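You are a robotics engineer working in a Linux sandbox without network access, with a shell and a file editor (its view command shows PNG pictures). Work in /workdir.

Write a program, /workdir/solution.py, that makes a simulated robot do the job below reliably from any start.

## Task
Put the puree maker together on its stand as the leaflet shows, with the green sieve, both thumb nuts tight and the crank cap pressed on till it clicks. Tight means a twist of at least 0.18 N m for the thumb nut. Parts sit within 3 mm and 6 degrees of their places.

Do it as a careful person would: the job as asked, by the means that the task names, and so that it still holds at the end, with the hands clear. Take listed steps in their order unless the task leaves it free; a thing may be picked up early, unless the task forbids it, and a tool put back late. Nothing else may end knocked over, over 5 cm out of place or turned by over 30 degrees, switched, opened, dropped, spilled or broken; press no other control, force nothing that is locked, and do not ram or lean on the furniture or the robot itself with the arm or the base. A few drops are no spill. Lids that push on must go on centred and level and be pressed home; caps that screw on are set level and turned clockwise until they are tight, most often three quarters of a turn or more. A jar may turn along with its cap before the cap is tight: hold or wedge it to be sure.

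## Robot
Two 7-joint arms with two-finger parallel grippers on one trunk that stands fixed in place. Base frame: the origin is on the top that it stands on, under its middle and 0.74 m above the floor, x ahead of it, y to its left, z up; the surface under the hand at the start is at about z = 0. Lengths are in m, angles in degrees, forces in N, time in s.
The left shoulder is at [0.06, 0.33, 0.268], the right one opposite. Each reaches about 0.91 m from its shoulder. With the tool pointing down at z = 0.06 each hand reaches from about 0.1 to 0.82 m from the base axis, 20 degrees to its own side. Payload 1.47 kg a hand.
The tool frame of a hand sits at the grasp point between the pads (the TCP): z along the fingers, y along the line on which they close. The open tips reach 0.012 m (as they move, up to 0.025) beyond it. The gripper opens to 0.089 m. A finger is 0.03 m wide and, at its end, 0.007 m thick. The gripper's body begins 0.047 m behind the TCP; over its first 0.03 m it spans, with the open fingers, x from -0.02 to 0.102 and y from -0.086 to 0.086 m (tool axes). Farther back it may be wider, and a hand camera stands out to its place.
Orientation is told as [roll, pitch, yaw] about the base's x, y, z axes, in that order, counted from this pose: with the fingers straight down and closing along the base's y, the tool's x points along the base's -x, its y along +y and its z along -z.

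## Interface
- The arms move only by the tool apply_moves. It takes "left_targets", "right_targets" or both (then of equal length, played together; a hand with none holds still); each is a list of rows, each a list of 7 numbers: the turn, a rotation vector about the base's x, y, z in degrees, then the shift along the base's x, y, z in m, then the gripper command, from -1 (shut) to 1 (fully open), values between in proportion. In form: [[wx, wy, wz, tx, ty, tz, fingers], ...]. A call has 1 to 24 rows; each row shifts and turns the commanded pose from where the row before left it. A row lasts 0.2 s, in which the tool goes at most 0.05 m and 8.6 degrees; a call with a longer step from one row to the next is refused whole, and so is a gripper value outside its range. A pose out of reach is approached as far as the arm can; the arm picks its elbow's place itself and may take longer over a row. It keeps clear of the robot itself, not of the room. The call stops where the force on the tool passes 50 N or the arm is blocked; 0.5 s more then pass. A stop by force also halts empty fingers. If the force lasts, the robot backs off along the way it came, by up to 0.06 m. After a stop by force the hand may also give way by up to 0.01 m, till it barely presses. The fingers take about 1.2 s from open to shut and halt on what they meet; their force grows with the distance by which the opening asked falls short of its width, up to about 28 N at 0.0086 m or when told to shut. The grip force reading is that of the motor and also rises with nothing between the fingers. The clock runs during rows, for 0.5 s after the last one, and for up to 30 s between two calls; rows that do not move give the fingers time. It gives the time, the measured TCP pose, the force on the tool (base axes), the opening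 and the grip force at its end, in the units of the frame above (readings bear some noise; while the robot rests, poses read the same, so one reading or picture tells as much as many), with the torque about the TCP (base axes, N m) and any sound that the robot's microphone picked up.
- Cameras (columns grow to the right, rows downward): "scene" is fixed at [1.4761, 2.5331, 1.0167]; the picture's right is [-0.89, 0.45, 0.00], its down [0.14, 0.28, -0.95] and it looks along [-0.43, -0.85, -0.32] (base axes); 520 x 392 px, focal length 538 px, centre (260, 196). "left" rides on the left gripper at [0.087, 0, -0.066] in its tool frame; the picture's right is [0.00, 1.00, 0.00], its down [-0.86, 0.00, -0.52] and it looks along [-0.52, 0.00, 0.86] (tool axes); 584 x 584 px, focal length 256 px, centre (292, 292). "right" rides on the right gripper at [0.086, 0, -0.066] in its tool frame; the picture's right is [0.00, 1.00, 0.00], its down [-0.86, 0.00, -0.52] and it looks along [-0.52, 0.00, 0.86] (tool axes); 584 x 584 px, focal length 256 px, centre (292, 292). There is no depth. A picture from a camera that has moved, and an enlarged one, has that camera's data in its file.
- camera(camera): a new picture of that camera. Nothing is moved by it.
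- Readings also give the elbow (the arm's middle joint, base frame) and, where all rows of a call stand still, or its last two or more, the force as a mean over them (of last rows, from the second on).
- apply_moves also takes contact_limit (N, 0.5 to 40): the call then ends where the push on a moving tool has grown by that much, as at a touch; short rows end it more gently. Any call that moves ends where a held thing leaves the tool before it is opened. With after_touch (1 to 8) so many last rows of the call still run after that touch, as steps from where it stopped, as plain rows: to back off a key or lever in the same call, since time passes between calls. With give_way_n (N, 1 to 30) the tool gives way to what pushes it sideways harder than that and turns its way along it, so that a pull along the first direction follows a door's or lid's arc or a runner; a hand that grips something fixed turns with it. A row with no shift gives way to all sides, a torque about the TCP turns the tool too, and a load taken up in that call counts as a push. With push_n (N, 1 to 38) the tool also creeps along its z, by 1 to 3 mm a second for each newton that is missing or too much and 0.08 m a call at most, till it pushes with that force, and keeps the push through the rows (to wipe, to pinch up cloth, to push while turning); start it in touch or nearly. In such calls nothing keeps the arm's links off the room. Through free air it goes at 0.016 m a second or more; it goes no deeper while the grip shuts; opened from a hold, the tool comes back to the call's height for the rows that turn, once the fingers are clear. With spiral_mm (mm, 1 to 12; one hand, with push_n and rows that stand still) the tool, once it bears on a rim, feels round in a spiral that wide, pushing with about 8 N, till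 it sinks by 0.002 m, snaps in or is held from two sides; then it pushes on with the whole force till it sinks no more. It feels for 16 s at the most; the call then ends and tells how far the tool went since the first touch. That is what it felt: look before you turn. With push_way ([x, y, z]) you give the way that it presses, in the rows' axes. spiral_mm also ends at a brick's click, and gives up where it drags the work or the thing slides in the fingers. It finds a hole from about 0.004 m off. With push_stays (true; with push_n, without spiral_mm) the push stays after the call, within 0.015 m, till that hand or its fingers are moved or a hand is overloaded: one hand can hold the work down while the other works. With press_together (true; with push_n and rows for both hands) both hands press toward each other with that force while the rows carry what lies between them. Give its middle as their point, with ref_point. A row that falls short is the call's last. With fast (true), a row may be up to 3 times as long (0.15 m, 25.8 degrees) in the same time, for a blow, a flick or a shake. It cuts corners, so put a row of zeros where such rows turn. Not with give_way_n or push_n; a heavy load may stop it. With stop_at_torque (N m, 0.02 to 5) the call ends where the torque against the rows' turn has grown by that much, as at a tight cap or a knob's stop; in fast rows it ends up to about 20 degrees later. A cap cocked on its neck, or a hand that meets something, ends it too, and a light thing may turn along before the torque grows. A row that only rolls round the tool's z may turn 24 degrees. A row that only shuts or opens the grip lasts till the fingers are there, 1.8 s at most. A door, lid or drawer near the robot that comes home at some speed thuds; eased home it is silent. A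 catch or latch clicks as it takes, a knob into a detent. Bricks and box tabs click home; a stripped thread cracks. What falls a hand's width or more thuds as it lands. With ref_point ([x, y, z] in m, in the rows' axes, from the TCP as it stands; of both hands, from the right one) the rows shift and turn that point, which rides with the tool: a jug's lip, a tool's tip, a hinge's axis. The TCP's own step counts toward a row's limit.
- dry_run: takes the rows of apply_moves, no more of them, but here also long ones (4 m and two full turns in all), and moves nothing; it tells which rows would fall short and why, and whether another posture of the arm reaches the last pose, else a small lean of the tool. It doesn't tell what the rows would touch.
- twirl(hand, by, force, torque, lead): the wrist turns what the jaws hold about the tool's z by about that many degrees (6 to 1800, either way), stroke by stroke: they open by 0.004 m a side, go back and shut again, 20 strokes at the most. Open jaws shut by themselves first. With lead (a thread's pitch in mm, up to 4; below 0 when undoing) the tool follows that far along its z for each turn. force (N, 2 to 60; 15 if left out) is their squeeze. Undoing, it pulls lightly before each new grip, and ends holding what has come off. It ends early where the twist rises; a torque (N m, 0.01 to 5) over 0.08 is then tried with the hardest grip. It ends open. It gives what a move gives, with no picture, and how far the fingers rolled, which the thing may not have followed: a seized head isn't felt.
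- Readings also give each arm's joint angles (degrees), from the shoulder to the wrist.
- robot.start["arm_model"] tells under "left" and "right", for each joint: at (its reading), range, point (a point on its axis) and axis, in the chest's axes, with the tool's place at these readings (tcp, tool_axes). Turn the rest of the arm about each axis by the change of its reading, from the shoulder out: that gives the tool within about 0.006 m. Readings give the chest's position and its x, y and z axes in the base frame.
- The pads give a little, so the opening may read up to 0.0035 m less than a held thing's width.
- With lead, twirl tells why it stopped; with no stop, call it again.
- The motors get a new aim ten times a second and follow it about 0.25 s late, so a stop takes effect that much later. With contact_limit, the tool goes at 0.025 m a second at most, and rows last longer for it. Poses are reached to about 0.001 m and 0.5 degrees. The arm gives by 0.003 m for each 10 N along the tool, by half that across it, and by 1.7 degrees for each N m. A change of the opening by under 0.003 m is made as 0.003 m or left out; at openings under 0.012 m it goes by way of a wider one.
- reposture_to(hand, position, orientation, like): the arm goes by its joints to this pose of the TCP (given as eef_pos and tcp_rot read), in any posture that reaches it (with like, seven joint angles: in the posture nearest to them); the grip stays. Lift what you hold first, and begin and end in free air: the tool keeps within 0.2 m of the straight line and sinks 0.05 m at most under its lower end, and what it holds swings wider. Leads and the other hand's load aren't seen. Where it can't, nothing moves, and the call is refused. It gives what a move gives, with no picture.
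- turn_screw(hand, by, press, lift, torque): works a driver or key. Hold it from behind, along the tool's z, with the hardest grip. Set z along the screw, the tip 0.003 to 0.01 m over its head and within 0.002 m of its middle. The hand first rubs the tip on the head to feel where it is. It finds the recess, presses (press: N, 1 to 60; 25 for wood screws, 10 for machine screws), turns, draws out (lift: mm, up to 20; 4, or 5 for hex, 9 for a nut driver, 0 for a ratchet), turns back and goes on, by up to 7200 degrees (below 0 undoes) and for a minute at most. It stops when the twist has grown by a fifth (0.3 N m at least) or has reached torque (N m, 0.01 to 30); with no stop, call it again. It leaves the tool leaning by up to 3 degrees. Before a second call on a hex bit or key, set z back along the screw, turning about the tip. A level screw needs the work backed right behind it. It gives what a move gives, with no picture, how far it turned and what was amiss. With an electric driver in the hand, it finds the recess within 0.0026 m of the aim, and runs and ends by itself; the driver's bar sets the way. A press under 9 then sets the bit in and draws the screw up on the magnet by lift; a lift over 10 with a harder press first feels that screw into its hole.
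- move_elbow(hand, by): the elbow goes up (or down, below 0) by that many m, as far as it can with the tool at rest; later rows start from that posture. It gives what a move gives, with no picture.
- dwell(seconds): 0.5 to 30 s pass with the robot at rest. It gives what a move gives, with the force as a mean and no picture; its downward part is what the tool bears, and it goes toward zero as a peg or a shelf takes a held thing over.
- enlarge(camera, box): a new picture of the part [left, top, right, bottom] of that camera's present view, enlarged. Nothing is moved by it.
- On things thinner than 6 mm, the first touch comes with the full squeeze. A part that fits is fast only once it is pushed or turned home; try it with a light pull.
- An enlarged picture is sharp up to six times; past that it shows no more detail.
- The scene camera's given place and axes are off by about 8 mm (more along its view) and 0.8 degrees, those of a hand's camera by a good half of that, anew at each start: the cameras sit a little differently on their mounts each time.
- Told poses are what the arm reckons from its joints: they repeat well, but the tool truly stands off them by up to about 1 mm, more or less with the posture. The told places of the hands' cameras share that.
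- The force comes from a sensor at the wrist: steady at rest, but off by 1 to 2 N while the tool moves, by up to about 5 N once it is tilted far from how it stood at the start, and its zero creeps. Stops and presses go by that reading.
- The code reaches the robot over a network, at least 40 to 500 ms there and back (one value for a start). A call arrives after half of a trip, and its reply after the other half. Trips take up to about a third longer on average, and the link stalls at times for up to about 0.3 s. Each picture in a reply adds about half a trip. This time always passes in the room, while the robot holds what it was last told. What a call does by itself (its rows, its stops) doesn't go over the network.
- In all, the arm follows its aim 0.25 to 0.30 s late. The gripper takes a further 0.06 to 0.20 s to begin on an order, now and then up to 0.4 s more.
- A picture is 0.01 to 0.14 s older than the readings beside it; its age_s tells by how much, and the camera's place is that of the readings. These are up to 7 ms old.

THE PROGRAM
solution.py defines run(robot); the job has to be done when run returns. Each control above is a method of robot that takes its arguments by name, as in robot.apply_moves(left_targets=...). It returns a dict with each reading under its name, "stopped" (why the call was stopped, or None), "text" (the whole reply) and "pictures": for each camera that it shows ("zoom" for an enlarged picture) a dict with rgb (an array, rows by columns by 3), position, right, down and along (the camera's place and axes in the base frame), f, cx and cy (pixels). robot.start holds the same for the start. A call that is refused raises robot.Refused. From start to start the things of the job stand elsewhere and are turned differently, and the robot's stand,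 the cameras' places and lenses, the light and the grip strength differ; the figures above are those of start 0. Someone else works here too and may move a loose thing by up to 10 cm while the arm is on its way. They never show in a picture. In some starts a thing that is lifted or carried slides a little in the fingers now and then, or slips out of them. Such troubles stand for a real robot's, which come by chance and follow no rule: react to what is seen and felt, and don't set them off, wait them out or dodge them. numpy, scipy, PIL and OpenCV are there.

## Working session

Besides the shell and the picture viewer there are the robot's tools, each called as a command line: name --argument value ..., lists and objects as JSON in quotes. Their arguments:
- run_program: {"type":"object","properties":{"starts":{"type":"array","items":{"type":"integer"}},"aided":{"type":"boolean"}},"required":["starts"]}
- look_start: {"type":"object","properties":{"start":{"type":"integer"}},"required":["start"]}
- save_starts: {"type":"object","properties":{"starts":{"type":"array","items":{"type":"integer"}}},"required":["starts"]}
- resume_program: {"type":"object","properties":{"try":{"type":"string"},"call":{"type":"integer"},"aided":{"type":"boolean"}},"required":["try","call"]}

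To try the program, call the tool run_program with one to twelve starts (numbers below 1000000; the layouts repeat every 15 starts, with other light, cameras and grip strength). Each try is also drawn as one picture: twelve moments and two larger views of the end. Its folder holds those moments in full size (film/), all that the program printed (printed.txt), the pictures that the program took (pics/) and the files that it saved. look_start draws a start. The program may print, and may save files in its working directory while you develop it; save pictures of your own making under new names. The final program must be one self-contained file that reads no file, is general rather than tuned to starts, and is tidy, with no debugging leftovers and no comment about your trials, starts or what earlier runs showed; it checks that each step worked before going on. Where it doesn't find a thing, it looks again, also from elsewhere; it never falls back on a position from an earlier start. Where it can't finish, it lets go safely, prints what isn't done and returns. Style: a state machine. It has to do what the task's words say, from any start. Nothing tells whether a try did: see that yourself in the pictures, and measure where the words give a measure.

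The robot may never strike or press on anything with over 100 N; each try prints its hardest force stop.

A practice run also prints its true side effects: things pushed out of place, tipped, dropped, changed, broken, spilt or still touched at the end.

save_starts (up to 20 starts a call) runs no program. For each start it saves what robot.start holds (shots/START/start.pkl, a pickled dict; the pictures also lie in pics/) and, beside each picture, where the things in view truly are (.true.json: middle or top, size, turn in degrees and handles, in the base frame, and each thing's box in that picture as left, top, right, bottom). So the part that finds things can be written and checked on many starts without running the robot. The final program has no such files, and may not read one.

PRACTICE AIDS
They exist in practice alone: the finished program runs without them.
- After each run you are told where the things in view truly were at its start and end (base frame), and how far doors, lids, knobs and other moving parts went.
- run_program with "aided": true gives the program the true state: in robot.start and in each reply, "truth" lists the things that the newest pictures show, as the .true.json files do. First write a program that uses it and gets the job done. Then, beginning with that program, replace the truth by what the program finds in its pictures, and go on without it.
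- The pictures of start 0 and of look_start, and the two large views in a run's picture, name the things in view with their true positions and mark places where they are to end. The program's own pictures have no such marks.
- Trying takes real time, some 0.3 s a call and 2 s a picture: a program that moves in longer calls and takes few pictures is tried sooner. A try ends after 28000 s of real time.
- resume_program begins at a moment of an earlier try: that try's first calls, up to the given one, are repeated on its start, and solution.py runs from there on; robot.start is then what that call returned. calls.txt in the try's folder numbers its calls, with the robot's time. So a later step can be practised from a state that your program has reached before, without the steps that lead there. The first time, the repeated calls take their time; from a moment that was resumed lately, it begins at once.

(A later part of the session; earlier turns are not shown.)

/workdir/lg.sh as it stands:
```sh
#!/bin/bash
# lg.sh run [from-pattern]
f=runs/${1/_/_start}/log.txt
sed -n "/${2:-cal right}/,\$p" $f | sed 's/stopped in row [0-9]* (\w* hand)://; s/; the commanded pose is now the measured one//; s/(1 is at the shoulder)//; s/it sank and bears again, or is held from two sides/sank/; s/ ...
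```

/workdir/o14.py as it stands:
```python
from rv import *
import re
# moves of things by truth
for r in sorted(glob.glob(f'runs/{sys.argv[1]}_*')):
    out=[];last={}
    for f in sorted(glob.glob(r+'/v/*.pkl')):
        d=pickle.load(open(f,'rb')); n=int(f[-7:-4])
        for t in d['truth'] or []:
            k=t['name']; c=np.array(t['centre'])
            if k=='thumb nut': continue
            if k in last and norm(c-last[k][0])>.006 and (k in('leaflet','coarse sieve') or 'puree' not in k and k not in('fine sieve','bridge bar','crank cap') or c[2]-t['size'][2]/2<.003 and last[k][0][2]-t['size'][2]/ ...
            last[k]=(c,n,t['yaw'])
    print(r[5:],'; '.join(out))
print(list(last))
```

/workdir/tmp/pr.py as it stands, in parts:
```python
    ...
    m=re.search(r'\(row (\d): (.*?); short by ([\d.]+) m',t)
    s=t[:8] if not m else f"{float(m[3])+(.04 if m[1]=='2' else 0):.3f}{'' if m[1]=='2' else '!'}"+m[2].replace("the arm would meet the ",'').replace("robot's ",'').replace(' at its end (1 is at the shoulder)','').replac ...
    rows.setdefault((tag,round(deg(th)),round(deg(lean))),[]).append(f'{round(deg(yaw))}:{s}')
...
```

run_program --starts '[166,167,168,169,170,171,172,173,174,175,176,177]' --aided true

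```text
start 166: the program ran to its end; ended at 999 s after 478 calls; force stops 0; side effects: none; picture: runs/033_start166/film.png
truly, at the start (base frame, m): puree bowl middle [0.104, -0.128, 0.026], turned 87.0 degrees; puree hopper middle [0.287, -0.029, 0.025], turned -115.0 degrees; fine sieve middle [0.223, -0.292, 0.009], turned 65.0 degrees; puree paddle middle [0.456, -0.222, 0.044], turned -158.0 degrees; bridge bar middle [0.459, -0.451, 0.008], turned -79.0 degrees; puree crank middle [0.539, -0.302, 0.02], turned -128.0 degrees; thumb nut middle [0.633, -0.351, 0.009], turned 162.0 degrees; thumb nut middle [0.445, -0.075, 0.009], turned -76.0 degrees; crank cap middle [0.395, -0.135, 0.01], turned 54.0 degrees; leaflet middle [0.503, 0.08, 0.133], turned -45.0 degrees
truly, at the end (base frame, m): puree bowl middle [0.302, -0.187, 0.038], turned 46.0 degrees; puree hopper middle [0.3, -0.187, 0.093], turned -45.0 degrees; fine sieve middle [0.3, -0.188, 0.08], turned 108.0 degrees; puree paddle middle [0.299, -0.186, 0.118], turned -164.0 degrees; bridge bar middle [0.301, -0.188, 0.126], turned -45.0 degrees; puree crank middle [0.294, -0.213, 0.156], turned -104.0 degrees; thumb nut middle [0.361, -0.247, 0.134], turned 109.0 degrees; thumb nut middle [0.24, -0.127, 0.134], turned -144.0 degrees; crank cap middle [0.301, -0.188, 0.16], turned 61.0 degrees
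The first thumb nut slipped out of the fingers.
The second thumb nut slipped out of the fingers.
The second thumb nut slipped out of the fingers.
The second thumb nut slipped out of the fingers.
The puree maker is assembled.

start 167: the program ran to its end; ended at 857 s after 399 calls; force stops 0; side effects: none; picture: runs/033_start167/film.png
truly, at the start (base frame, m): puree bowl middle [0.337, 0.438, 0.026], turned -8.0 degrees; puree hopper middle [0.526, 0.31, 0.025], turned -124.0 degrees; fine sieve middle [0.473, 0.505, 0.009], turned -8.0 degrees; puree paddle middle [0.266, 0.02, 0.044], turned 32.0 degrees; bridge bar middle [0.093, 0.021, 0.008], turned -44.0 degrees; puree crank middle [0.159, 0.17, 0.02], turned -155.0 degrees; thumb nut middle [0.282, -0.165, 0.009], turned 80.0 degrees; thumb nut middle [0.353, 0.048, 0.009], turned 89.0 degrees; crank cap middle [0.398, 0.098, 0.01], turned 150.0 degrees; leaflet middle [0.628, 0.006, 0.133], turned -139.0 degrees
truly, at the end (base frame, m): puree bowl middle [0.308, 0.194, 0.038], turned -66.0 degrees; puree hopper middle [0.308, 0.195, 0.093], turned 45.0 degrees; fine sieve middle [0.308, 0.194, 0.08], turned -53.0 degrees; puree paddle middle [0.308, 0.192, 0.118], turned -15.0 degrees; bridge bar middle [0.308, 0.194, 0.126], turned 45.0 degrees; puree crank middle [0.282, 0.201, 0.156], turned 165.0 degrees; thumb nut middle [0.247, 0.134, 0.134], turned 78.0 degrees; crank cap middle [0.308, 0.195, 0.16], turned 164.0 degrees
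The first thumb nut slipped out of the fingers.
The second thumb nut slipped out of the fingers.
The puree maker is assembled.

start 168: the program ran to its end; ended at 1025 s after 435 calls; force stops 0; side effects: none; picture: runs/033_start168/film.png
truly, at the start (base frame, m): puree bowl middle [0.196, 0.412, 0.026], turned -168.0 degrees; puree hopper middle [0.374, 0.412, 0.025], turned -89.0 degrees; fine sieve middle [0.08, 0.591, 0.009], turned -35.0 degrees; puree paddle middle [0.401, 0.241, 0.044], turned -13.0 degrees; bridge bar middle [0.052, 0.168, 0.008], turned 38.0 degrees; puree crank middle [0.277, -0.106, 0.02], turned 47.0 degrees; thumb nut middle [0.364, 0.164, 0.009], turned -13.0 degrees; thumb nut middle [0.274, 0.066, 0.009], turned 15.0 degrees; leaflet middle [0.589, 0.151, 0.133], turned -94.0 degrees; coarse sieve middle [0.32, 0.615, 0.009], turned -90.0 degrees; stoneware crock middle [0.6, -0.245, 0.043], turned -90.0 degrees
truly, at the end (base frame, m): puree bowl middle [0.231, 0.204, 0.038], turned 144.0 degrees; puree hopper middle [0.231, 0.205, 0.093], turned -90.0 degrees; fine sieve middle [0.23, 0.205, 0.08], turned -111.0 degrees; puree paddle middle [0.228, 0.204, 0.118], turned -90.0 degrees; bridge bar middle [0.229, 0.205, 0.126], turned 90.0 degrees; puree crank middle [0.206, 0.192, 0.156], turned -151.0 degrees; thumb nut middle [0.23, 0.29, 0.134], turned 18.0 degrees; thumb nut middle [0.23, 0.12, 0.134], turned 4.0 degrees; crank cap middle [0.23, 0.205, 0.16], turned -82.0 degrees
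The first thumb nut slipped out of the fingers.
The second thumb nut slipped out of the fingers.
The puree maker is assembled.

start 169: the program ran to its end; ended at 990 s after 383 calls; force stops 0; side effects: none; picture: runs/033_start169/film.png
truly, at the start (base frame, m): puree bowl middle [0.36, -0.065, 0.026], turned -165.0 degrees; puree hopper middle [0.238, 0.072, 0.025], turned -44.0 degrees; fine sieve middle [0.099, -0.165, 0.009], turned -111.0 degrees; puree paddle middle [0.435, -0.308, 0.044], turned 172.0 degrees; bridge bar middle [0.303, -0.456, 0.008], turned 157.0 degrees; puree crank middle [0.478, -0.434, 0.02], turned -26.0 degrees; thumb nut middle [0.177, -0.297, 0.009], turned -109.0 degrees; thumb nut middle [0.541, -0.199, 0.009], turned -16.0 degrees; crank cap middle [0.586, -0.225, 0.01], turned 162.0 degrees; leaflet middle [0.547, 0.043, 0.133], turned -49.0 degrees
truly, at the end (base frame, m): puree bowl middle [0.302, -0.188, 0.038], turned -165.0 degrees; puree hopper middle [0.3, -0.188, 0.093], turned -45.0 degrees; fine sieve middle [0.3, -0.188, 0.08], turned -80.0 degrees; puree paddle middle [0.298, -0.187, 0.118], turned -164.0 degrees; bridge bar middle [0.3, -0.188, 0.126], turned 135.0 degrees; puree crank middle [0.294, -0.215, 0.156], turned -104.0 degrees; thumb nut middle [0.24, -0.127, 0.134], turned -175.0 degrees; thumb nut middle [0.361, -0.248, 0.134], turned 148.0 degrees; crank cap middle [0.3, -0.189, 0.16], turned -179.0 degrees
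The first thumb nut slipped out of the fingers.
The second thumb nut slipped out of the fingers.
The puree maker is assembled.

start 170: the program ran to its end; ended at 1261 s after 486 calls; force stops 0; side effects: none; picture: runs/033_start170/film.png
truly, at the start (base frame, m): puree bowl middle [0.439, 0.361, 0.026], turned -140.0 degrees; puree hopper middle [0.543, 0.266, 0.025], turned -133.0 degrees; fine sieve middle [0.511, 0.506, 0.009], turned -92.0 degrees; puree paddle middle [0.244, 0.034, 0.044], turned -21.0 degrees; bridge bar middle [0.171, -0.088, 0.008], turned 142.0 degrees; puree crank middle [0.097, 0.141, 0.02], turned 90.0 degrees; thumb nut middle [0.314, 0.321, 0.009], turned 1.0 degrees; thumb nut middle [0.428, 0.185, 0.009], turned 124.0 degrees; crank cap middle [0.331, 0.095, 0.01], turned -166.0 degrees; leaflet middle [0.556, 0.007, 0.133], turned -135.0 degrees
truly, at the end (base frame, m): puree bowl middle [0.309, 0.194, 0.038], turned -139.0 degrees; puree hopper middle [0.307, 0.195, 0.093], turned 45.0 degrees; fine sieve middle [0.308, 0.195, 0.08], turned -137.0 degrees; puree paddle middle [0.309, 0.193, 0.118], turned -15.0 degrees; bridge bar middle [0.308, 0.195, 0.126], turned -135.0 degrees; puree crank middle [0.283, 0.202, 0.156], turned 165.0 degrees; thumb nut middle [0.247, 0.134, 0.134], turned -88.0 degrees; thumb nut middle [0.368, 0.255, 0.134], turned 127.0 degrees; crank cap middle [0.308, 0.195, 0.16], turned -150.0 degrees
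The first thumb nut slipped out of the fingers.
The second thumb nut slipped out of the fingers.
The puree maker is assembled.

start 171: the program ran to its end; ended at 921 s after 386 calls; force stops 0; side effects: none; picture: runs/033_start171/film.png
truly, at the start (base frame, m): puree bowl middle [0.395, -0.084, 0.026], turned -130.0 degrees; puree hopper middle [0.238, 0.05, 0.025], turned 146.0 degrees; fine sieve middle [0.004, -0.141, 0.009], turned 23.0 degrees; puree paddle middle [0.49, -0.166, 0.044], turned -110.0 degrees; bridge bar middle [0.354, -0.421, 0.008], turned 13.0 degrees; puree crank middle [0.627, -0.266, 0.02], turned -166.0 degrees; thumb nut middle [0.195, -0.234, 0.009], turned -29.0 degrees; thumb nut middle [0.483, -0.327, 0.009], turned 166.0 degrees; crank cap middle [0.52, -0.466, 0.01], turned -74.0 degrees; leaflet middle [0.535, 0.082, 0.133], turned -39.0 degrees
truly, at the end (base frame, m): puree bowl middle [0.299, -0.188, 0.038], turned -160.0 degrees; puree hopper middle [0.301, -0.187, 0.093], turned 135.0 degrees; fine sieve middle [0.301, -0.187, 0.08], turned -82.0 degrees; puree paddle middle [0.3, -0.185, 0.118], turned -164.0 degrees; bridge bar middle [0.301, -0.187, 0.126], turned 135.0 degrees; puree crank middle [0.295, -0.213, 0.156], turned -104.0 degrees; thumb nut middle [0.24, -0.127, 0.134], turned 4.0 degrees; thumb nut middle [0.361, -0.247, 0.134], turned 154.0 degrees; crank cap middle [0.301, -0.187, 0.16], turned -28.0 degrees
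The first thumb nut slipped out of the fingers.
The second thumb nut slipped out of the fingers.
The puree maker is assembled.

start 172: the program ran to its end; ended at 1178 s after 484 calls; force stops 0; side effects: none; picture: runs/033_start172/film.png
truly, at the start (base frame, m): puree bowl middle [0.018, -0.194, 0.026], turned -23.0 degrees; puree hopper middle [0.24, -0.024, 0.025], turned 57.0 degrees; fine sieve middle [0.105, 0.05, 0.009], turned 44.0 degrees; puree paddle middle [0.225, -0.414, 0.044], turned -24.0 degrees; bridge bar middle [0.59, -0.508, 0.008], turned -60.0 degrees; puree crank middle [0.302, -0.472, 0.02], turned -129.0 degrees; thumb nut middle [0.243, -0.267, 0.009], turned 132.0 degrees; thumb nut middle [0.373, -0.348, 0.009], turned -179.0 degrees; crank cap middle [0.426, -0.229, 0.01], turned 89.0 degrees; leaflet middle [0.609, -0.03, 0.133], turned -42.0 degrees
truly, at the end (base frame, m): puree bowl middle [0.301, -0.187, 0.038], turned -98.0 degrees; puree hopper middle [0.301, -0.187, 0.093], turned 135.0 degrees; fine sieve middle [0.301, -0.187, 0.08], turned 59.0 degrees; puree paddle middle [0.303, -0.187, 0.118], turned 73.0 degrees; bridge bar middle [0.3, -0.187, 0.126], turned -46.0 degrees; puree crank middle [0.293, -0.213, 0.156], turned -107.0 degrees; thumb nut middle [0.24, -0.127, 0.134], turned 145.0 degrees; thumb nut middle [0.361, -0.248, 0.134], turned 166.0 degrees; crank cap middle [0.301, -0.187, 0.16], turned 40.0 degrees
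The first thumb nut slipped out of the fingers.
The second thumb nut slipped out of the fingers.
The puree maker is assembled.

start 173: the program ran to its end; ended at 962 s after 441 calls; force stops 0; side effects: none; picture: runs/033_start173/film.png
truly, at the start (base frame, m): puree bowl middle [0.024, 0.21, 0.026], turned -93.0 degrees; puree hopper middle [0.258, 0.25, 0.025], turned 89.0 degrees; fine sieve middle [0.124, 0.48, 0.009], turned 11.0 degrees; puree paddle middle [0.241, -0.046, 0.044], turned -66.0 degrees; puree crank middle [0.241, -0.193, 0.02], turned -92.0 degrees; thumb nut middle [0.362, 0.055, 0.009], turned -121.0 degrees; crank cap middle [0.329, -0.189, 0.01], turned 99.0 degrees; stoneware crock middle [0.55, -0.345, 0.043], turned -90.0 degrees; coarse sieve middle [0.27, 0.515, 0.009], turned -90.0 degrees
truly, at the end (base frame, m): puree bowl middle [0.18, 0.106, 0.038], turned 15.0 degrees; puree hopper middle [0.181, 0.105, 0.093], turned 90.0 degrees; fine sieve middle [0.181, 0.104, 0.08], turned -65.0 degrees; puree paddle middle [0.179, 0.103, 0.118], turned -90.0 degrees; bridge bar middle [0.18, 0.104, 0.126], turned 90.0 degrees; puree crank middle [0.157, 0.091, 0.156], turned -150.0 degrees; thumb nut middle [0.18, 0.19, 0.134], turned 19.0 degrees; thumb nut middle [0.18, 0.02, 0.134], turned -118.0 degrees; crank cap middle [0.181, 0.104, 0.16], turned 96.0 degrees
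The first thumb nut slipped out of the fingers.
The second thumb nut slipped out of the fingers.
The puree maker is assembled.

start 174: the program ran to its end; ended at 1185 s after 511 calls; force stops 0; side effects: none; picture: runs/033_start174/film.png
truly, at the start (base frame, m): puree bowl middle [0.271, 0.357, 0.026], turned -111.0 degrees; puree hopper middle [0.52, 0.219, 0.025], turned -134.0 degrees; fine sieve middle [0.43, 0.538, 0.009], turned 97.0 degrees; puree paddle middle [0.206, -0.066, 0.044], turned -91.0 degrees; bridge bar middle [0.342, -0.072, 0.008], turned 58.0 degrees; puree crank middle [0.177, 0.228, 0.02], turned 57.0 degrees; thumb nut middle [0.15, 0.129, 0.009], turned -106.0 degrees; thumb nut middle [0.371, 0.105, 0.009], turned 117.0 degrees; leaflet middle [0.595, -0.032, 0.133], turned -134.0 degrees
truly, at the end (base frame, m): puree bowl middle [0.307, 0.195, 0.038], turned -156.0 degrees; puree hopper middle [0.307, 0.195, 0.093], turned -135.0 degrees; fine sieve middle [0.307, 0.195, 0.08], turned 40.0 degrees; puree paddle middle [0.307, 0.193, 0.118], turned -15.0 degrees; bridge bar middle [0.307, 0.194, 0.126], turned 45.0 degrees; puree crank middle [0.281, 0.201, 0.156], turned 165.0 degrees; crank cap middle [0.307, 0.195, 0.16], turned 6.0 degrees
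The hopper slipped out of the fingers.
The hopper slipped out of the fingers.
The first thumb nut slipped out of the fingers.
The second thumb nut slipped out of the fingers.
The puree maker is assembled.

start 175: the program ran to its end; ended at 862 s after 381 calls; force stops 0; side effects: none; picture: runs/033_start175/film.png
truly, at the start (base frame, m): puree bowl middle [0.281, 0.401, 0.026], turned 26.0 degrees; puree hopper middle [0.517, 0.293, 0.025], turned -24.0 degrees; fine sieve middle [0.603, 0.534, 0.009], turned 86.0 degrees; puree paddle middle [0.177, 0.114, 0.045], turned -31.0 degrees; bridge bar middle [0.167, -0.182, 0.008], turned -13.0 degrees; puree crank middle [0.384, 0.035, 0.02], turned 77.0 degrees; thumb nut middle [0.347, 0.101, 0.009], turned 102.0 degrees; thumb nut middle [0.087, -0.066, 0.009], turned 85.0 degrees; crank cap middle [0.232, -0.035, 0.01], turned 179.0 degrees; leaflet middle [0.607, -0.016, 0.133], turned -130.0 degrees
truly, at the end (base frame, m): puree bowl middle [0.309, 0.194, 0.038], turned -17.0 degrees; puree hopper middle [0.308, 0.194, 0.093], turned 45.0 degrees; fine sieve middle [0.308, 0.194, 0.08], turned 44.0 degrees; puree paddle middle [0.308, 0.191, 0.118], turned -14.0 degrees; bridge bar middle [0.308, 0.194, 0.126], turned 45.0 degrees; puree crank middle [0.282, 0.2, 0.156], turned 166.0 degrees; thumb nut middle [0.368, 0.255, 0.134], turned 89.0 degrees; thumb nut middle [0.247, 0.134, 0.134], turned 166.0 degrees; crank cap middle [0.308, 0.193, 0.16], turned -150.0 degrees
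The first thumb nut slipped out of the fingers.
The second thumb nut slipped out of the fingers.
The puree maker is assembled.

start 176: the program ran to its end; ended at 1123 s after 452 calls; force stops 0; side effects: none; picture: runs/033_start176/film.png
truly, at the start (base frame, m): puree bowl middle [0.434, 0.118, 0.026], turned -146.0 degrees; puree hopper middle [0.545, 0.264, 0.025], turned -131.0 degrees; fine sieve middle [0.345, 0.397, 0.009], turned 51.0 degrees; puree paddle middle [0.331, 0.02, 0.044], turned 34.0 degrees; bridge bar middle [0.024, 0.139, 0.008], turned -22.0 degrees; puree crank middle [0.138, 0.062, 0.02], turned -151.0 degrees; thumb nut middle [0.199, -0.157, 0.009], turned 94.0 degrees; thumb nut middle [0.189, 0.287, 0.009], turned -158.0 degrees; crank cap middle [0.115, -0.083, 0.01], turned -94.0 degrees; leaflet middle [0.609, 0.007, 0.133], turned -127.0 degrees
truly, at the end (base frame, m): puree bowl middle [0.307, 0.194, 0.038], turned -132.0 degrees; puree hopper middle [0.308, 0.195, 0.093], turned 45.0 degrees; fine sieve middle [0.307, 0.195, 0.08], turned 5.0 degrees; puree paddle middle [0.308, 0.197, 0.118], turned 109.0 degrees; bridge bar middle [0.307, 0.195, 0.126], turned -135.0 degrees; puree crank middle [0.281, 0.202, 0.156], turned 167.0 degrees; thumb nut middle [0.247, 0.134, 0.134], turned 95.0 degrees; thumb nut middle [0.368, 0.255, 0.134], turned -66.0 degrees; crank cap middle [0.307, 0.195, 0.16], turned -107.0 degrees
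The first thumb nut slipped out of the fingers.
The second thumb nut slipped out of the fingers.
The crank slipped out of the fingers.
The puree maker is assembled.

start 177: the program ran to its end; ended at 997 s after 423 calls; force stops 0; side effects: none; picture: runs/033_start177/film.png
truly, at the start (base frame, m): puree bowl middle [0.171, -0.224, 0.026], turned -139.0 degrees; puree hopper middle [0.277, -0.023, 0.025], turned 75.0 degrees; fine sieve middle [0.091, -0.11, 0.009], turned -56.0 degrees; puree paddle middle [0.488, -0.23, 0.044], turned 4.0 degrees; bridge bar middle [0.382, -0.445, 0.008], turned 128.0 degrees; puree crank middle [0.597, -0.309, 0.02], turned 166.0 degrees; thumb nut middle [0.415, -0.159, 0.009], turned -42.0 degrees; thumb nut middle [0.311, -0.312, 0.009], turned 122.0 degrees; crank cap middle [0.697, -0.269, 0.01], turned 32.0 degrees; leaflet middle [0.569, 0.013, 0.133], turned -44.0 degrees
truly, at the end (base frame, m): puree bowl middle [0.301, -0.187, 0.038], turned -110.0 degrees; puree hopper middle [0.301, -0.188, 0.093], turned 135.0 degrees; fine sieve middle [0.301, -0.188, 0.08], turned -116.0 degrees; puree paddle middle [0.303, -0.187, 0.118], turned 74.0 degrees; bridge bar middle [0.301, -0.187, 0.126], turned 135.0 degrees; puree crank middle [0.293, -0.213, 0.156], turned -106.0 degrees; thumb nut middle [0.24, -0.127, 0.134], turned 48.0 degrees; thumb nut middle [0.361, -0.248, 0.134], turned 33.0 degrees; crank cap middle [0.301, -0.187, 0.16], turned 60.0 degrees
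The first thumb nut slipped out of the fingers.
The second thumb nut slipped out of the fingers.
The puree maker is assembled.
```

```bash
cd /workdir; cp -r src tmp/src_v11; grep -h "pull" runs/033*/log.txt | awk '{printf "%s ",$NF}'; echo; python3 o14.py 033 | cut -c1-200; grep -c "" runs/033*/log.txt | tr '\n' ' '; grep -h "REFUSED\|shun\|put back\|blocked\|missed\|BY ROWS" runs/033*/log.txt | cut -c1-140 | awk '{$1="";$2="";$3=""; print}' | cut -c1-40 | sort | uniq -c | sort -rn | head -20
```

```text
0.30 -0.30 0.10 1.00 0.60 0.70 1.00 -0.40 1.4 0.30 1.00 -0.20 -0.20 -0.30 -0.00 -0.80 -1.00 -0.40 1.00 0.70 0.70 -0.50 0.20 0.40 
033_start166 sieve v17-18 [-62.  65.] -3
033_start167 
033_start168 
033_start169 
033_start170 hopper v16-17 [32. 57.] -1
033_start171 
033_start172 
033_start173 bar v43-44 [-68. -11.] 0
033_start174 hopper v31-32 [-8.  7.] -1
033_start175 
033_start176 
033_start177 
['puree bowl', 'puree hopper', 'fine sieve', 'puree paddle', 'bridge bar', 'puree crank', 'crank cap', 'leaflet', 'coarse sieve', 'stoneware crock']
runs/033_start166/log.txt:174 runs/033_start167/log.txt:141 runs/033_start168/log.txt:172 runs/033_start169/log.txt:137 runs/033_start170/log.txt:177 runs/033_start171/log.txt:137 runs/033_start172/log.txt:175 runs/033_start173/log.txt:160 runs/033_start174/log.txt:171 runs/033_start175/log.txt:136 runs/033_start176/log.txt:165 runs/033_start177/log.txt:159      25    put back
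     19    REFUSED reposture_to it found no way 
     16    shun pick
      1    shun place
      1    BY ROWS True [6.0 -1.00 -10.0 1.00 5.
      1    BY ROWS True [-98.0 83.0 11.0 6.0 83.
      1    BY ROWS False [9.0 0.00 -76.0 0.00 0.
      1    BY ROWS False [6.0 0.00 -78.0 0.00 -0
      1    BY ROWS False [4.0 0.00 -78.0 0.00 0.
      1    BY ROWS False [30.0 -17.0 21.0 10.0 1
      1    BY ROWS False [3.0 0.00 -68.0 -0.00 -
      1    BY ROWS False [27.0 -16.0 24.0 9.0 13
      1    BY ROWS False [12.0 0.00 -82.0 0.00 0
      1    BY ROWS False [0.00 16.0 -25.0 -8.0 -
      1    BY ROWS False [-56.0 0.00 124.0 0.00 
      1    BY ROWS False [-41.0 -0.00 109.0 0.00
      1    BY ROWS False [-36.0 -0.00 111.0 0.00
      1    BY ROWS False [-31.0 26.0 69.0 0.00 2
      1    BY ROWS False [-30.0 -0.00 100.0 0.00
      1    BY ROWS False [-2.0 0.00 -72.0 -0.00 
```

```bash
cd /workdir && ./lg.sh 033_166 "FIRST THUMB" 170 | grep -v twirl | head -90
```

```text
357s c224 v59 FIRST THUMB NUT left cost 0.22  0 [-51 32 4 108 -4 40 40] [-72 9 4 119 -1 52 45] ()
362s c228 v60   hover [1.1 -1.0] -1.5 0.98
368s c231 v61   down [-0.07 -0.44] -0.24 0.96
370s c234 v62   held 0.0269 1.00 [0.13 -0.28 0.33] [-0.02 -0.24 -0.01] 4
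376s c236 v62   carried True 0.0300 [7 -3 -8 -4 1 7 -1]
376s c237 v63   held 0.0269 1.00 [-0.17 -0.01 0.15] [0.01 -0.16 0.06] 4
380s c240 v63 DROPPED
380s c240 v63   touch [-0.07 0.29 8.6] [0.40 0.70 -0.10]
380s c240 v63   LOST [0.24 -0.13 0.17] 0.0473
386s c244 v63   RETAKE [0.47 -0.29 -0.34] 0.0272
388s c246 v63   pull 0.30
389s c247 v63   put back
389s c248 v64   held 0.0272 0.97 [0.45 -0.31 0.27] [0.04 -0.38 -1.4] 4
395s c250 v64   carried True 0.17 [-4 -3 5 -1 -3 4 19]
395s c251 v65   held 0.0272 0.94 [-0.16 0.00 0.12] [-0.01 -0.30 -0.15] 4
398s c253 v65   touch [-0.17 -0.12 -0.45] [0.60 0.60 0.00]
409s c261 v67 FIRST THUMB NUT left cost 0.55  0 [-61 34 17 107 -14 41 -140] [-55 9 -14 119 3 52 -130] ()
413s c265 v68   hover [-0.22 -0.27] -4.0 0.86
418s c268 v69   down [-0.17 0.21] 0.06 0.92
421s c271 v70   held 0.0287 1.00 [0.16 -0.29 0.30] [-0.08 0.35 0.07] 4
426s c273 v70   carried True 0.03 [-17 -3 18 -4 -3 7 2]
426s c274 v71   held 0.0287 1.00 [-0.03 0.01 0.04] [-0.07 0.06 -0.05] 4
429s c276 v71   touch [-0.05 -0.24 0.39] [0.60 0.50 0.20]
583s c282 v72   check [0.26 -0.80 -0.36] [-0.33 0.19 -23.3] 0.89
597s c290 v73 SECOND THUMB NUT right cost 0.38  0 [0 34 -2 104 2 42 95] [16 -26 0 155 0 51 90] (MOVED red sieve)
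603s c293 v74 SECOND THUMB NUT right cost 0.39  0 [0 34 -3 104 2 42 -90] [10 -26 5 154 3 51 -85] ()
607s c297 v75   hover [-0.12 0.16] 4.4 0.78
612s c300 v76   down [0.56 0.18] 0.43 0.79
614s c303 v77   held 0.0269 0.97 [-0.29 -0.64 0.50] [0.07 -0.01 -0.69] 4
620s c305 v77   carried True 0.0300 [2 -4 -3 -5 -1 9 1]
620s c306 v78   held 0.0269 0.97 [-0.27 -0.00 0.25] [0.00 -0.23 -0.05] 4
624s c309 v78 DROPPED
624s c309 v78   touch [1.0 1.6 17.2] [0.30 0.40 0.10]
624s c309 v78   LOST [0.36 -0.25 0.18] 0.0473
630s c313 v78   RETAKE [-0.29 0.65 -0.44] 0.0275
632s c315 v78   pull -0.30
633s c316 v78   put back
633s c317 v79   held 0.0275 0.94 [1.0 -0.60 0.51] [0.02 -0.07 -5.8] 4
639s c319 v79   carried True 0.17 [1 -3 -1 -1 1 4 -3]
639s c320 v80   held 0.0275 0.94 [-0.19 -0.02 0.18] [-0.06 -0.16 -0.75] 4
642s c322 v80   touch [-0.21 -0.58 -0.75] [0.60 0.70 0.50]
651s c330 v82 SECOND THUMB NUT right cost 0.37  0 [0 34 -2 104 2 42 60] [16 -26 0 155 0 51 60] ()
655s c334 v83   hover [0.58 -0.43] 1.4 0.96
660s c337 v84   down [-0.00 -0.10] 0.05 0.90
662s c340 v85   held 0.0287 1.00 [0.07 -0.69 0.07] [0.06 0.08 -0.22] 4
667s c342 v85    * apply_moves  the held thing left the tool {}
667s c342 v85   carried False 0.0300 [-6 17 1 -14 0 -3 0]
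667s c342 v85   LOST [0.45 -0.26 0.15] 0.00
671s c346 v86   search 0 [0.47 -0.26 0.0162]
681s c352 v89   match 0.86
681s c352 v89   EXAMINE 3  0 0 [0.47 -0.26 0.00] 9.0
686s c355 v90 SECOND THUMB NUT right cost 0.22  0 [11 12 -1 141 1 27 90] [16 -26 0 155 0 51 90] ()
690s c359 v91   hover [0.43 -0.66] 0.60 0.98
695s c362 v92   down [0.13 -0.41] -0.07 0.71
698s c365 v93   held 0.0287 1.00 [0.05 -0.57 -0.04] [-0.02 0.07 -0.12] 4
702s c367 v93    * apply_moves  the held thing left the tool {}
702s c367 v93   carried False 0.0300 [-16 23 0 -2 1 -21 -8]
702s c367 v93   LOST [0.41 -0.33 0.0597] 0.00
706s c371 v94   search 0 [0.43 -0.31 0.0162]
717s c377 v97   match 0.84
717s c377 v97   EXAMINE 3  0 0 [0.43 -0.31 0.00] 27.0
720s c380 v98 SECOND THUMB NUT right cost 0.29  0 [-7 6 10 149 -3 25 65] [16 -26 0 155 0 51 60] ()
725s c384 v99   hover [0.42 -0.31] 1.9 1.00
730s c387 v100   down [0.13 -0.22] 0.08 0.82
732s c390 v101   held 0.0287 1.00 [0.16 -0.69 0.18] [0.06 0.18 -0.20] 4
738s c392 v101   carried True 0.0300 [-15 -5 14 -5 8 9 -6]
738s c393 v102   held 0.0287 0.70 [-0.30 0.04 0.25] [-0.01 -0.40 -0.05] 4
740s c395 v102   touch [1.4 -0.26 9.1] [1.00 -0.50 1.00]
743s c396 v102    * apply_moves  sank {'the right': [0.0004, -0.0007, -0.0085]}
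744s c397 v102   SPIRAL [2.2 -0.86 0.09] [0.30 0.90 0.60]
908s c403 v103   check [-0.92 -0.02 -0.80] [-0.17 0.23 -24.2] 0.92
914s c408 v104 CRANK right cost 0.45  0 [10 23 -4 123 3 34 -50] [31 -35 0 159 0 56 -45] ()
917s c412 v105   hover [0.97 0.87] -1.1 0.87
922s c415 v106   down [0.58 -0.00] 0.35 0.75
925s c418 v107   held 0.0248 0.78 [-0.54 -0.68 0.50] [0.01 -0.49 -1.4] 2
930s c420 v107   carried True 0.03 [10 -4 -9 -7 -6 11 7]
930s c421 v108   held 0.0248 0.70 [-0.19 -0.00 0.14] [0.03 -0.39 -0.90] 32
934s c423 v108   touch [0.45 0.48 -0.15] [2.0 2.1 0.60]
936s c426 v109   check [1.9 -0.40 -1.5] [-0.22 1.2 -0.69] 0.66
943s c431 v110 CRANK CAP right cost 7.5 aside 13 [31 14 -1 134 0 45 0] [75 14 0 134 0 45 0] ()
946s c435 v111   hover [0.76 -0.12] 0.00 1.00
951s c438 v112   down [-0.14 -0.10] 0.00 0.79
953s c441 v113   held 0.0228 0.64 [1.3 -0.69 -2.9] [0.17 -3.6 -0.08] 8
957s c443 v113   carried True 0.03 [-28 -3 28 1 -7 4 5]
957s c444 v114   held 0.0228 0.78 [-0.66 -0.01 0.74] [0.07 1.2 0.00] 2
960s c446 v114   touch [0.14 1.4 1.5] [0.40 1.00 0.90]
968s c454 v116 CRANK CAP right cost 0.34  0 [74 7 1 148 0 25 -75] [31 -36 0 157 0 59 -75] ()
971s c458 v117   hover [-0.79 0.06] 0.00 1.00
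976s c461 v118   down [0.37 -0.31] 0.00 0.86
978s c464 v119   held 0.0228 0.57 [-0.63 -0.58 -0.08] [0.07 -0.44 0.03] 8
```

```bash
cd /workdir && grep -c "REFUSED" runs/033*/log.txt | tr '\n' ' '; echo; for r in $(grep -l REFUSED runs/033*/log.txt); do echo == $r; grep -B2 -A4 "REFUSED" $r | cut -c1-230 | sed 's/(1 is at the shoulder)//' | head -48; done 2>&1 | head -130
```

```text
runs/033_start166/log.txt:0 runs/033_start167/log.txt:0 runs/033_start168/log.txt:1 runs/033_start169/log.txt:0 runs/033_start170/log.txt:4 runs/033_start171/log.txt:0 runs/033_start172/log.txt:1 runs/033_start173/log.txt:4 runs/033_start174/log.txt:0 runs/033_start175/log.txt:0 runs/033_start176/log.txt:5 runs/033_start177/log.txt:4 
== runs/033_start168/log.txt
278s c155 v40   touch [0.01 0.53 0.55] [0.10 0.00 0.60]
282s c158 v41   check [0.78 0.73 -0.97] [0.33 -0.26 -1.3] 0.56
287s c162 v41 REFUSED reposture_to it found no way there; nothing moved
287s c163 v41    * dry right hand would fall short: row 3, 4, 5, 6, 7, 8 (row 3: the arm would meet the robot's body; short by 0.021 m and 1.0 degrees; another posture of the arm reac
287s c163 v41   BY ROWS False [0.00 16.0 -25.0 -8.0 -14.0 1.00 -18.0]
312s c172 v42 BRIDGE BAR right cost 4.9  0 [25 62 76 121 -71 65 -80] [69 27 6 94 -3 59 -15] ()
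312s c174 v42    * dry right hand would fall short: row 12, 13, 14, 15, 16, 17, 18, 19 (row 12: the arm would meet the other arm; short by 0.007 m and 3.0 degrees; another posture of 
== runs/033_start170/log.txt
1063s c380 v93   twirl [-1.0 -0.02 -3.3] 94.1 0.0427 [-0.40 -0.30 -0.40]
1066s c383 v94   check [0.35 -0.92 -0.46] [-0.24 0.18 16.3] 0.93
1083s c391 v94 REFUSED reposture_to it found no way there; nothing moved
1083s c392 v94    * dry right hand would fall short: row 8 (row 8: the arm would meet the robot's body; short by 0.008 m and 1.0 degrees; no clear posture reaches the last pose from he
1083s c392 v94   BY ROWS False [-2.0 -0.00 -66.0 0.00 0.00 -0.00 -8.0]
1096s c397 v94 REFUSED reposture_to it found no way there; nothing moved
1096s c398 v94    * dry right hand would fall short: row 8 (row 8: the arm would meet the robot's body; short by 0.01 m and 1.0 degrees; no clear posture reaches the last pose from her
1096s c398 v94   BY ROWS False [9.0 0.00 -76.0 0.00 0.00 0.00 -8.0]
1096s c398 v94   shun pick
1096s c399 v94 REFUSED reposture_to it found no way there; nothing moved
1096s c400 v94    * dry right hand would fall short: row 8 (row 8: the arm would meet the robot's body; short by 0.062 m and 25.0 degrees; no clear posture reaches the last pose from h
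1096s c400 v94   BY ROWS False [4.0 0.00 -78.0 0.00 0.00 0.00 167.0]
1110s c405 v94 REFUSED reposture_to it found no way there; nothing moved
1110s c406 v94    * dry right hand would fall short: row 7, 8 (row 7: the arm would meet the robot's body; short by 0.044 m and 9.0 degrees; no clear posture reaches the last pose from
1110s c406 v94   BY ROWS False [12.0 0.00 -82.0 0.00 0.00 0.00 50.0]
1110s c406 v94   shun pick
1117s c409 v95 CRANK right cost 7.1 aside 13 [58 22 23 124 8 34 -90] [49 6 19 148 25 20 -75] ()
== runs/033_start172/log.txt
77s c43 v14 cal left [1.7 -2.7 0.00 0.92 0.20 -0.53] [299.2 -188.2 0.00] -44.8 0.86
77s c43 v14 missing (crock) early (first thumb nut)
110s c46 v14 REFUSED reposture_to it found no way there; nothing moved
118s c49 v14   BY ROWS True [6.0 -1.00 -10.0 1.00 5.0 -1.00 -4.0]
120s c51 v15 FIRST THUMB NUT left cost 5.7 aside 0 [-75 43 3 88 -3 49 70] [-52 48 4 80 -3 52 65] ()
120s c52 v15    * dry left hand would fall short: row 1, 2, 3, 4 (row 1: the arm would meet the other arm; short by 0.24 m and 21.0 degrees; no clear posture reaches the last pose fr
120s c52 v15   shun pick
== runs/033_start173/log.txt
268s c166 v44   down [0.34 -0.42] 0.08 0.08
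275s c173 v45 BRIDGE BAR right cost 11.8 aside 24 [99 -71 -88 174 -61 74 -100] [45 57 20 71 9 50 -85] (MOVED bridge bar)
286s c178 v45 REFUSED reposture_to it found no way there; nothing moved
286s c179 v45    * dry left hand would fall short: row 6, 7, 8 (row 6: the arm would meet the other arm; short by 0.029 m and 1.0 degrees; another posture of the arm reaches the last 
286s c179 v45   BY ROWS False [30.0 -17.0 21.0 10.0 13.0 -5.0 29.0]
293s c184 v45 REFUSED reposture_to it found no way there; nothing moved
293s c185 v45    * dry left hand would fall short: row 6, 7, 8 (row 6: the arm would meet the other arm; short by 0.016 m and 1.0 degrees; another posture of the arm reaches the last 
293s c185 v45   BY ROWS False [27.0 -16.0 24.0 9.0 13.0 -4.0 29.0]
293s c185 v45   shun pick
306s c192 v46 BRIDGE BAR right cost 8.0 aside 24 [145 -15 10 171 -13 46 -20] [125 -10 15 166 -19 44 -25] ()
--
323s c205 v50   held 0.0161 0.55 [0.30 -0.06 -0.11] [-0.08 0.00 -0.00] 32
326s c207 v50   touch [-0.86 0.23 -0.67] [0.10 -0.60 0.40]
345s c218 v51 REFUSED reposture_to it found no way there; nothing moved
345s c219 v51    * dry left hand would fall short: row 5, 6, 7, 8 (row 5: the arm would meet the robot's body; short by 0.061 m and 9.0 degrees; another posture of the arm reaches the
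345s c219 v51   BY ROWS False [-31.0 26.0 69.0 0.00 25.0 -11.0 -41.0]
352s c223 v51 REFUSED reposture_to it found no way there; nothing moved
360s c225 v51   BY ROWS True [-98.0 83.0 11.0 6.0 83.0 -46.0 -48.0]
360s c227 v52 BRIDGE BAR left cost 7.4  0 [12 -72 -99 116 -77 74 125] [-66 -32 1 160 1 51 25] ()
364s c231 v53   hover [0.78 -0.72] 0.08 0.79
369s c234 v54   down [0.21 0.41] -0.00 0.81
== runs/033_start176/log.txt
308s c167 v45   touch [-0.05 -0.35 0.88] [0.00 0.40 -0.10]
311s c170 v46   check [-0.77 -0.36 -0.03] [-0.32 0.07 -0.92] 0.49
328s c178 v46 REFUSED reposture_to it found no way there; nothing moved
328s c179 v46    * dry right hand would fall short: row 6, 7, 8 (row 6: the arm would meet the robot's body; short by 0.042 m and 6.0 degrees; another posture of the arm reaches the l
328s c179 v46   BY ROWS False [-14.0 -0.00 -61.0 0.00 0.00 -0.00 10.0]
338s c184 v46 REFUSED reposture_to it found no way there; nothing moved
338s c185 v46    * dry right hand would fall short: row 7, 8 (row 7: the arm would meet the robot's body; short by 0.075 m and 10.0 degrees; another posture of the arm reaches the las
338s c185 v46   BY ROWS False [-2.0 0.00 -72.0 -0.00 -0.00 -0.00 10.0]
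338s c185 v46   shun pick
338s c186 v46 REFUSED reposture_to it found no way there; nothing moved
338s c187 v46    * dry right hand would fall short: row 7, 8 (row 7: the arm would meet the robot's body; short by 0.039 m and 7.0 degrees; no clear posture reaches the last pose from
338s c187 v46   BY ROWS False [3.0 0.00 -68.0 -0.00 -0.00 -0.00 -165.0]
349s c192 v46 REFUSED reposture_to it found no way there; nothing moved
349s c193 v46    * dry right hand would fall short: row 7, 8 (row 7: the arm would meet the robot's body; short by 0.051 m and 2.0 degrees; no clear posture reaches the last pose from
349s c193 v46   BY ROWS False [6.0 0.00 -78.0 0.00 -0.00 0.00 -48.0]
349s c193 v46   shun pick
349s c194 v46 REFUSED reposture_to it found no way there; nothing moved
349s c195 v46    * dry right hand would fall short: row 8 (row 8: the arm would meet the robot's body; short by 0.03 m and 7.0 degrees; no clear posture reaches the last pose from her
349s c195 v46   BY ROWS False [-13.0 0.00 -47.0 0.00 -0.00 0.00 56.0]
374s c203 v47 BRIDGE BAR right cost 6.6  0 [28 72 81 119 -78 74 -15] [60 31 5 88 -3 61 20] ()
374s c205 v47    * dry right hand would fall short: row 11, 12, 13, 14, 15, 16, 17, 18, 19 (row 11: the arm would meet the other arm; short by 0.016 m and 5.0 degrees; another posture
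== runs/033_start177/log.txt
216s c116 v33   held 0.0044 0.80 [-0.32 -0.62 -0.44] [0.60 -0.04 0.65] 4
218s c119 v34   check [-0.01 1.2 0.58] [-0.05 0.03 -0.42] 0.79
233s c126 v34 REFUSED reposture_to it found no way there; nothing moved
233s c127 v34    * dry left hand would fall short: row 8 (row 8: the arm would meet the robot's body; short by 0.024 m and 2.0 degrees; no clear posture reaches the last pose from her
233s c127 v34   BY ROWS False [-56.0 0.00 124.0 0.00 -0.00 0.00 14.0]
244s c132 v34 REFUSED reposture_to it found no way there; nothing moved
244s c133 v34    * dry left hand would fall short: row 8 (row 8: the arm would meet the robot's body; short by 0.024 m and 2.0 degrees; no clear posture reaches the last pose from her
244s c133 v34   BY ROWS False [-41.0 -0.00 109.0 0.00 -0.00 -0.00 14.0]
244s c133 v34   shun pick
244s c134 v34 REFUSED reposture_to it found no way there; nothing moved
244s c135 v34    * dry left hand would fall short: row 8 (row 8: the arm would meet the robot's body; short by 0.078 m and 33.0 degrees; no clear posture reaches the last pose from he
244s c135 v34   BY ROWS False [-36.0 -0.00 111.0 0.00 -0.00 -0.00 -176.0]
259s c140 v34 REFUSED reposture_to it found no way there; nothing moved
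259s c141 v34    * dry left hand would fall short: row 7, 8 (row 7: the arm would meet the robot's body; short by 0.058 m and 13.0 degrees; no clear posture reaches the last pose from
259s c141 v34   BY ROWS False [-30.0 -0.00 100.0 0.00 -0.00 -0.00 -50.0]
259s c141 v34   shun pick
274s c147 v35 GREEN SIEVE right cost 4.4  13 [85 -13 -7 167 4 38 15] [40 -16 -14 154 3 53 25] ()
```

```bash
cd /workdir && sed -n 60,240p src/d_view.py
```

```text
        return cv2.remap(image, pixels[..., 0], pixels[..., 1], cv2.INTER_LINEAR)

    def cover(self, mask, points, margin=2):
        """Clear the mask where the convex hull of the points shows."""
        pixels = self.project(points).clip(-20000, 20000)
        hull = cv2.convexHull(np.round(pixels).astype(np.int32))
        cv2.fillConvexPoly(mask, hull, 0)
        cv2.polylines(mask, [hull], True, 0, 2 * margin)

    def open_part(self):
        """A mask of the pixels that the gripper does not hide."""
        mask = np.ones(self.raw.shape[:2], np.float32)
        for low, high in gripper_boxes(self.width):
            self.cover(mask, self.tool(low + CUBE * (high - low)), 4)
        return mask

    def open_table(self):
        """A mask of the pixels that no part of the robot hides."""
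        mask = self.open_part()
        mask[:2], mask[-2:], mask[:, :2], mask[:, -2:] = 0, 0, 0, 0
        for sphere in np.r_[self.limbs, MAST]:
            if self.camera.inverse()(sphere[:3])[2] > sphere[3] + 0.03:
                self.cover(mask, sphere[:3] + sphere[3] * BALL)
        return mask

    @cached_property
    def colours(self):
        """How much each pixel belongs to each class of colour."""
        rgb = self.raw * self.hand.gain
        log, light = np.log(rgb + 8), rgb.mean(2)
        a, b = log[..., 0] - log[..., 1], log[..., 2] - log[..., 1]
        found = {
            "yellow": ramp(b, -0.65, -0.9) * ramp(a, -0.2, -0.05),
            "red": ramp(a, 0.42, 0.6),
            "green": ramp(a, -0.1, -0.3) * ramp(b, -0.15, -0.23),
            "mint": ramp(a, -0.08, -0.14) * ramp(b, -0.25, -0.17) * ramp(b, 0.1, 0.02) * ramp(light, 45, 62),
            "blue": ramp(b - a, 0.2, 0.4) * ramp(b, 0.05, 0.12)}
        plain = 1 - np.max(list(found.values()), 0)
        warm = ramp(a - b, 0.2, 0.45)
        found["dark"] = plain * np.maximum((1 - warm) * ramp(light, 105, 80), ramp(light, 55, 40))
        found["light"] = plain * (1 - warm) * ramp(light, 80, 105)
        found["wood"] = plain * warm * ramp(light, 40, 55)
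        return found

    def edges(self, shape, local, reach, mask):
        """Search across the shape's visible edges, the shape standing at `local` in the camera frame.

        Gives the model points, the edge pixels, their normals, and where an edge was found.
        """
        model, normals, tangents, tones, shown = shape.outline(local.inverse().p)
        points, normals = local(model), normals @ local.R.T
        pixels = self.pixels(points)
        along = unit(self.pixels(local(model + 1e-4 * tangents)) - pixels)
        across = along[:, ::-1] * (1, -1)
        across *= np.sign(((self.pixels(points + 1e-4 * normals) - pixels) * across).sum(1))[:, None]
        span = np.clip(reach * self.f / np.median(points[:, 2]), 3, 60)
        steps = np.arange(-span - 1, span + 1.1, 0.5)
        usable = shown & (self.sample(mask, pixels[None])[0] > 0.99)
        lines = pixels[:, None] + across[:, None] * steps[:, None]
        colours = sum(self.sample(self.raw, lines + k * along[:, None]) for k in (-1.5, 0, 1.5)) / 3
        profile = (colours * self.hand.gain * tones[:, None]).sum(2)
        clear = self.sample(mask, lines) > 0.99
        drop = (profile[:, :-4] - profile[:, 4:]) * clear[:, :-4] * clear[:, 4:]
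        steps, rows = steps[2:-2], np.arange(len(points))
        best = np.argmax(drop * np.exp(-0.5 * (steps / span) ** 2), 1).clip(1, len(steps) - 2)
        a, b, c = (drop[rows, best + k] for k in (-1, 0, 1))
        offset = steps[best] + 0.5 * np.clip((c - a) / np.maximum(2 * (2 * b - a - c), 1e-6), -1, 1)
        strong = b > np.minimum(5, 1.5 + 0.05 * colours.mean((1, 2)))
        return model[usable], (pixels + across * offset[:, None])[usable], across[usable], strong[usable]


def fit(shape, views, place, spread, reaches):
    """Fit the parameters x of place(x, view), the shape's pose in that view's camera frame.

    They start at 0 with the given spread.  Gives them, and the share of the edges that agree.
    """
    x, spread = np.zeros(len(spread)), np.array(spread)
    masks = [view.open_part() for view in views]
    for reach in reaches:
        found = [view.edges(shape, place(x, view), reach, mask) for view, mask in zip(views, masks)]
        strong = np.concatenate([edges[3] for edges in found])
        if strong.sum() < 10:
            return x, 0.0
        scale = np.concatenate([np.full(len(edges[0]), place(x, view).p[2] / view.f)
                                for view, edges in zip(views, found)])

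        def misses(x):
            return scale * np.concatenate([((view.pixels(place(x, view)(points)) - at) * normals).sum(1)
                                           for view, (points, at, normals, _) in zip(views, found)])

        noise = np.maximum(0.5 * scale, 0.0001)
        for _ in range(4):
            miss = misses(x)
            slope = np.stack([(misses(x + 1e-3 * step) - miss) / 1e-3 for step in np.diag(spread)], 1)
            weight = strong / noise ** 2 / (1 + (miss / np.maximum(noise, reach / 4)) ** 2) ** 2
            weight *= 30 * len(views) / strong.sum()
            x = x - spread * np.linalg.solve(slope.T * weight @ slope + np.eye(len(x)),
                                             slope.T * weight @ miss + x / spread)
    return x, np.mean(strong & (abs(misses(x)) < 3 * noise + 0.0001))


def nudge(x):
    """The pose given by a shift and a rotation vector."""
    return Pose(x[:3], rotmat(x[3:6]))


def locate(shape, views, guess, spread=PLANAR, reaches=(0.006, 0.003, 0.0015, 0.0007, 0.0005)):
    """A shape's pose near a guess, and the share of its edges that agree."""
    spread = np.array(spread) * (1, 1, 1, 1, 1, 1 if shape.repeat else 1e-6)
    found = []
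    for start in (guess @ spin for spin in shape.spins):
        x, quality = fit(shape, views, lambda x, view: view.camera.inverse() @ start @ nudge(x), spread, reaches)
        found.append((start @ nudge(x), quality))
    return max(found, key=lambda item: item[1])


def contrast(shape, views, masks, reach):
    """A function that rates many poses at once by how the shape stands out within `reach` of its edges.

    Poses that sink into the table lose; upright ones win a tie.
    """
    images = [cv2.GaussianBlur(np.dstack([view.raw * view.hand.gain, view.colours[shape.colour] * mask]), (0, 0),
                               reach * view.f / (2 * view.camera.p[2])) for view, mask in zip(views, masks)]

    def rate(p, R):
        total = 0
        for view, image, mask in zip(views, images, masks):
            origins, turned = view.camera.inverse()(p)[:, None], view.camera.R.T @ R
            points, normals, _, tones, shown = shape.outline(-(origins @ turned)[:, 0])
            points, normals = points @ np.swapaxes(turned, 1, 2) + origins, normals @ np.swapaxes(turned, 1, 2)
            pixels = view.pixels(points)
            across = unit(view.pixels(points + 1e-4 * normals) - pixels) * reach * view.f / points[..., 2:]
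            inner, outer = view.sample(image, pixels - across), view.sample(image, pixels + across)
            steps = np.clip(((inner - outer)[..., :3] * tones).sum(2) / 15, -0.3, 1)
            values = (steps + inner[..., 3] / 2 - outer[..., 3] / 4) * shown * view.sample(mask, pixels)
            total += values.sum(1) / shown.sum(1).clip(len(tones) / 3)
        lowest = (p[:, 2:] + R[:, 2] @ shape.corners[::4].T).min(1)
        return total / len(views) + 20 * np.minimum(0, lowest + 0.003) + 0.03 * R[:, 2, 2]

    return rate


def locate_askew(shape, views, masks, supports):
    """The pose of a shape that lies at any tilt just above one of the given points, or None.

    Many poses are drawn at random, and the best of them climb in ever smaller steps.
    """
    along = np.cumsum(norm(np.diff(shape.edges[:, :3], axis=0)).clip(0, 0.006))
    few = shape.only(np.searchsorted(along, np.linspace(0, along[-1], 80)))
    centre, random = shape.corners.mean(0), np.random.default_rng(0)
    levers = np.sqrt(2 * (shape.corners.var(0).sum() - shape.corners.var(0)))
    size = 2 + len(supports) // 120, 15000
    R = turn(2, random.uniform(0, 2 * np.pi, size)) @ turn(1, random.normal(0, 1.1, size))
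    R = R @ turn(2, random.uniform(0, 2 * np.pi, size))
    p = random.choice(supports, size) + random.normal(centre[2] * UP, 0.012, (*size, 3)) - R @ centre
    scores = np.concatenate(list(map(contrast(few, views, masks, 0.008), p, R)))
    p, R = np.concatenate(p), np.concatenate(R)
    for reach, count in ((0.008, 1500), (0.005, 600), (0.003, 250), (0.0015, 100)):
        best, rate = np.argsort(-scores)[:count], contrast(few, views, masks, reach)
        p, R, scores = p[best], R[best], rate(p[best], R[best])
        for _ in range(50):
            shift, spin = random.normal(0, reach * random.uniform(0.1, 1.2, (count, 1)), (2, count, 3))
            new_R = R @ Rotation.from_rotvec(spin / levers).as_matrix()
            new_p = p + shift + (R - new_R) @ centre
            better = (new_scores := rate(new_p, new_R)) > scores
            p[better], R[better], scores[better] = new_p[better], new_R[better], new_scores[better]
    fits = [locate(shape, views, Pose(p[i], R[i]), ASKEW) for i in np.argsort(-scores)[:24:3]]
    scores = [quality + rate(pose.p[None], pose.R[None])[0] for pose, quality in fits]
    note("  askew", max(scores), fits[np.argmax(scores)][1], fits[np.argmax(scores)][0](centre), deg(fits[np.argmax(scores)][0].tilt))
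    return fits[np.argmax(scores)][0] if max(scores) > (1.0 if len(views) > 2 else 1.1) else None
```

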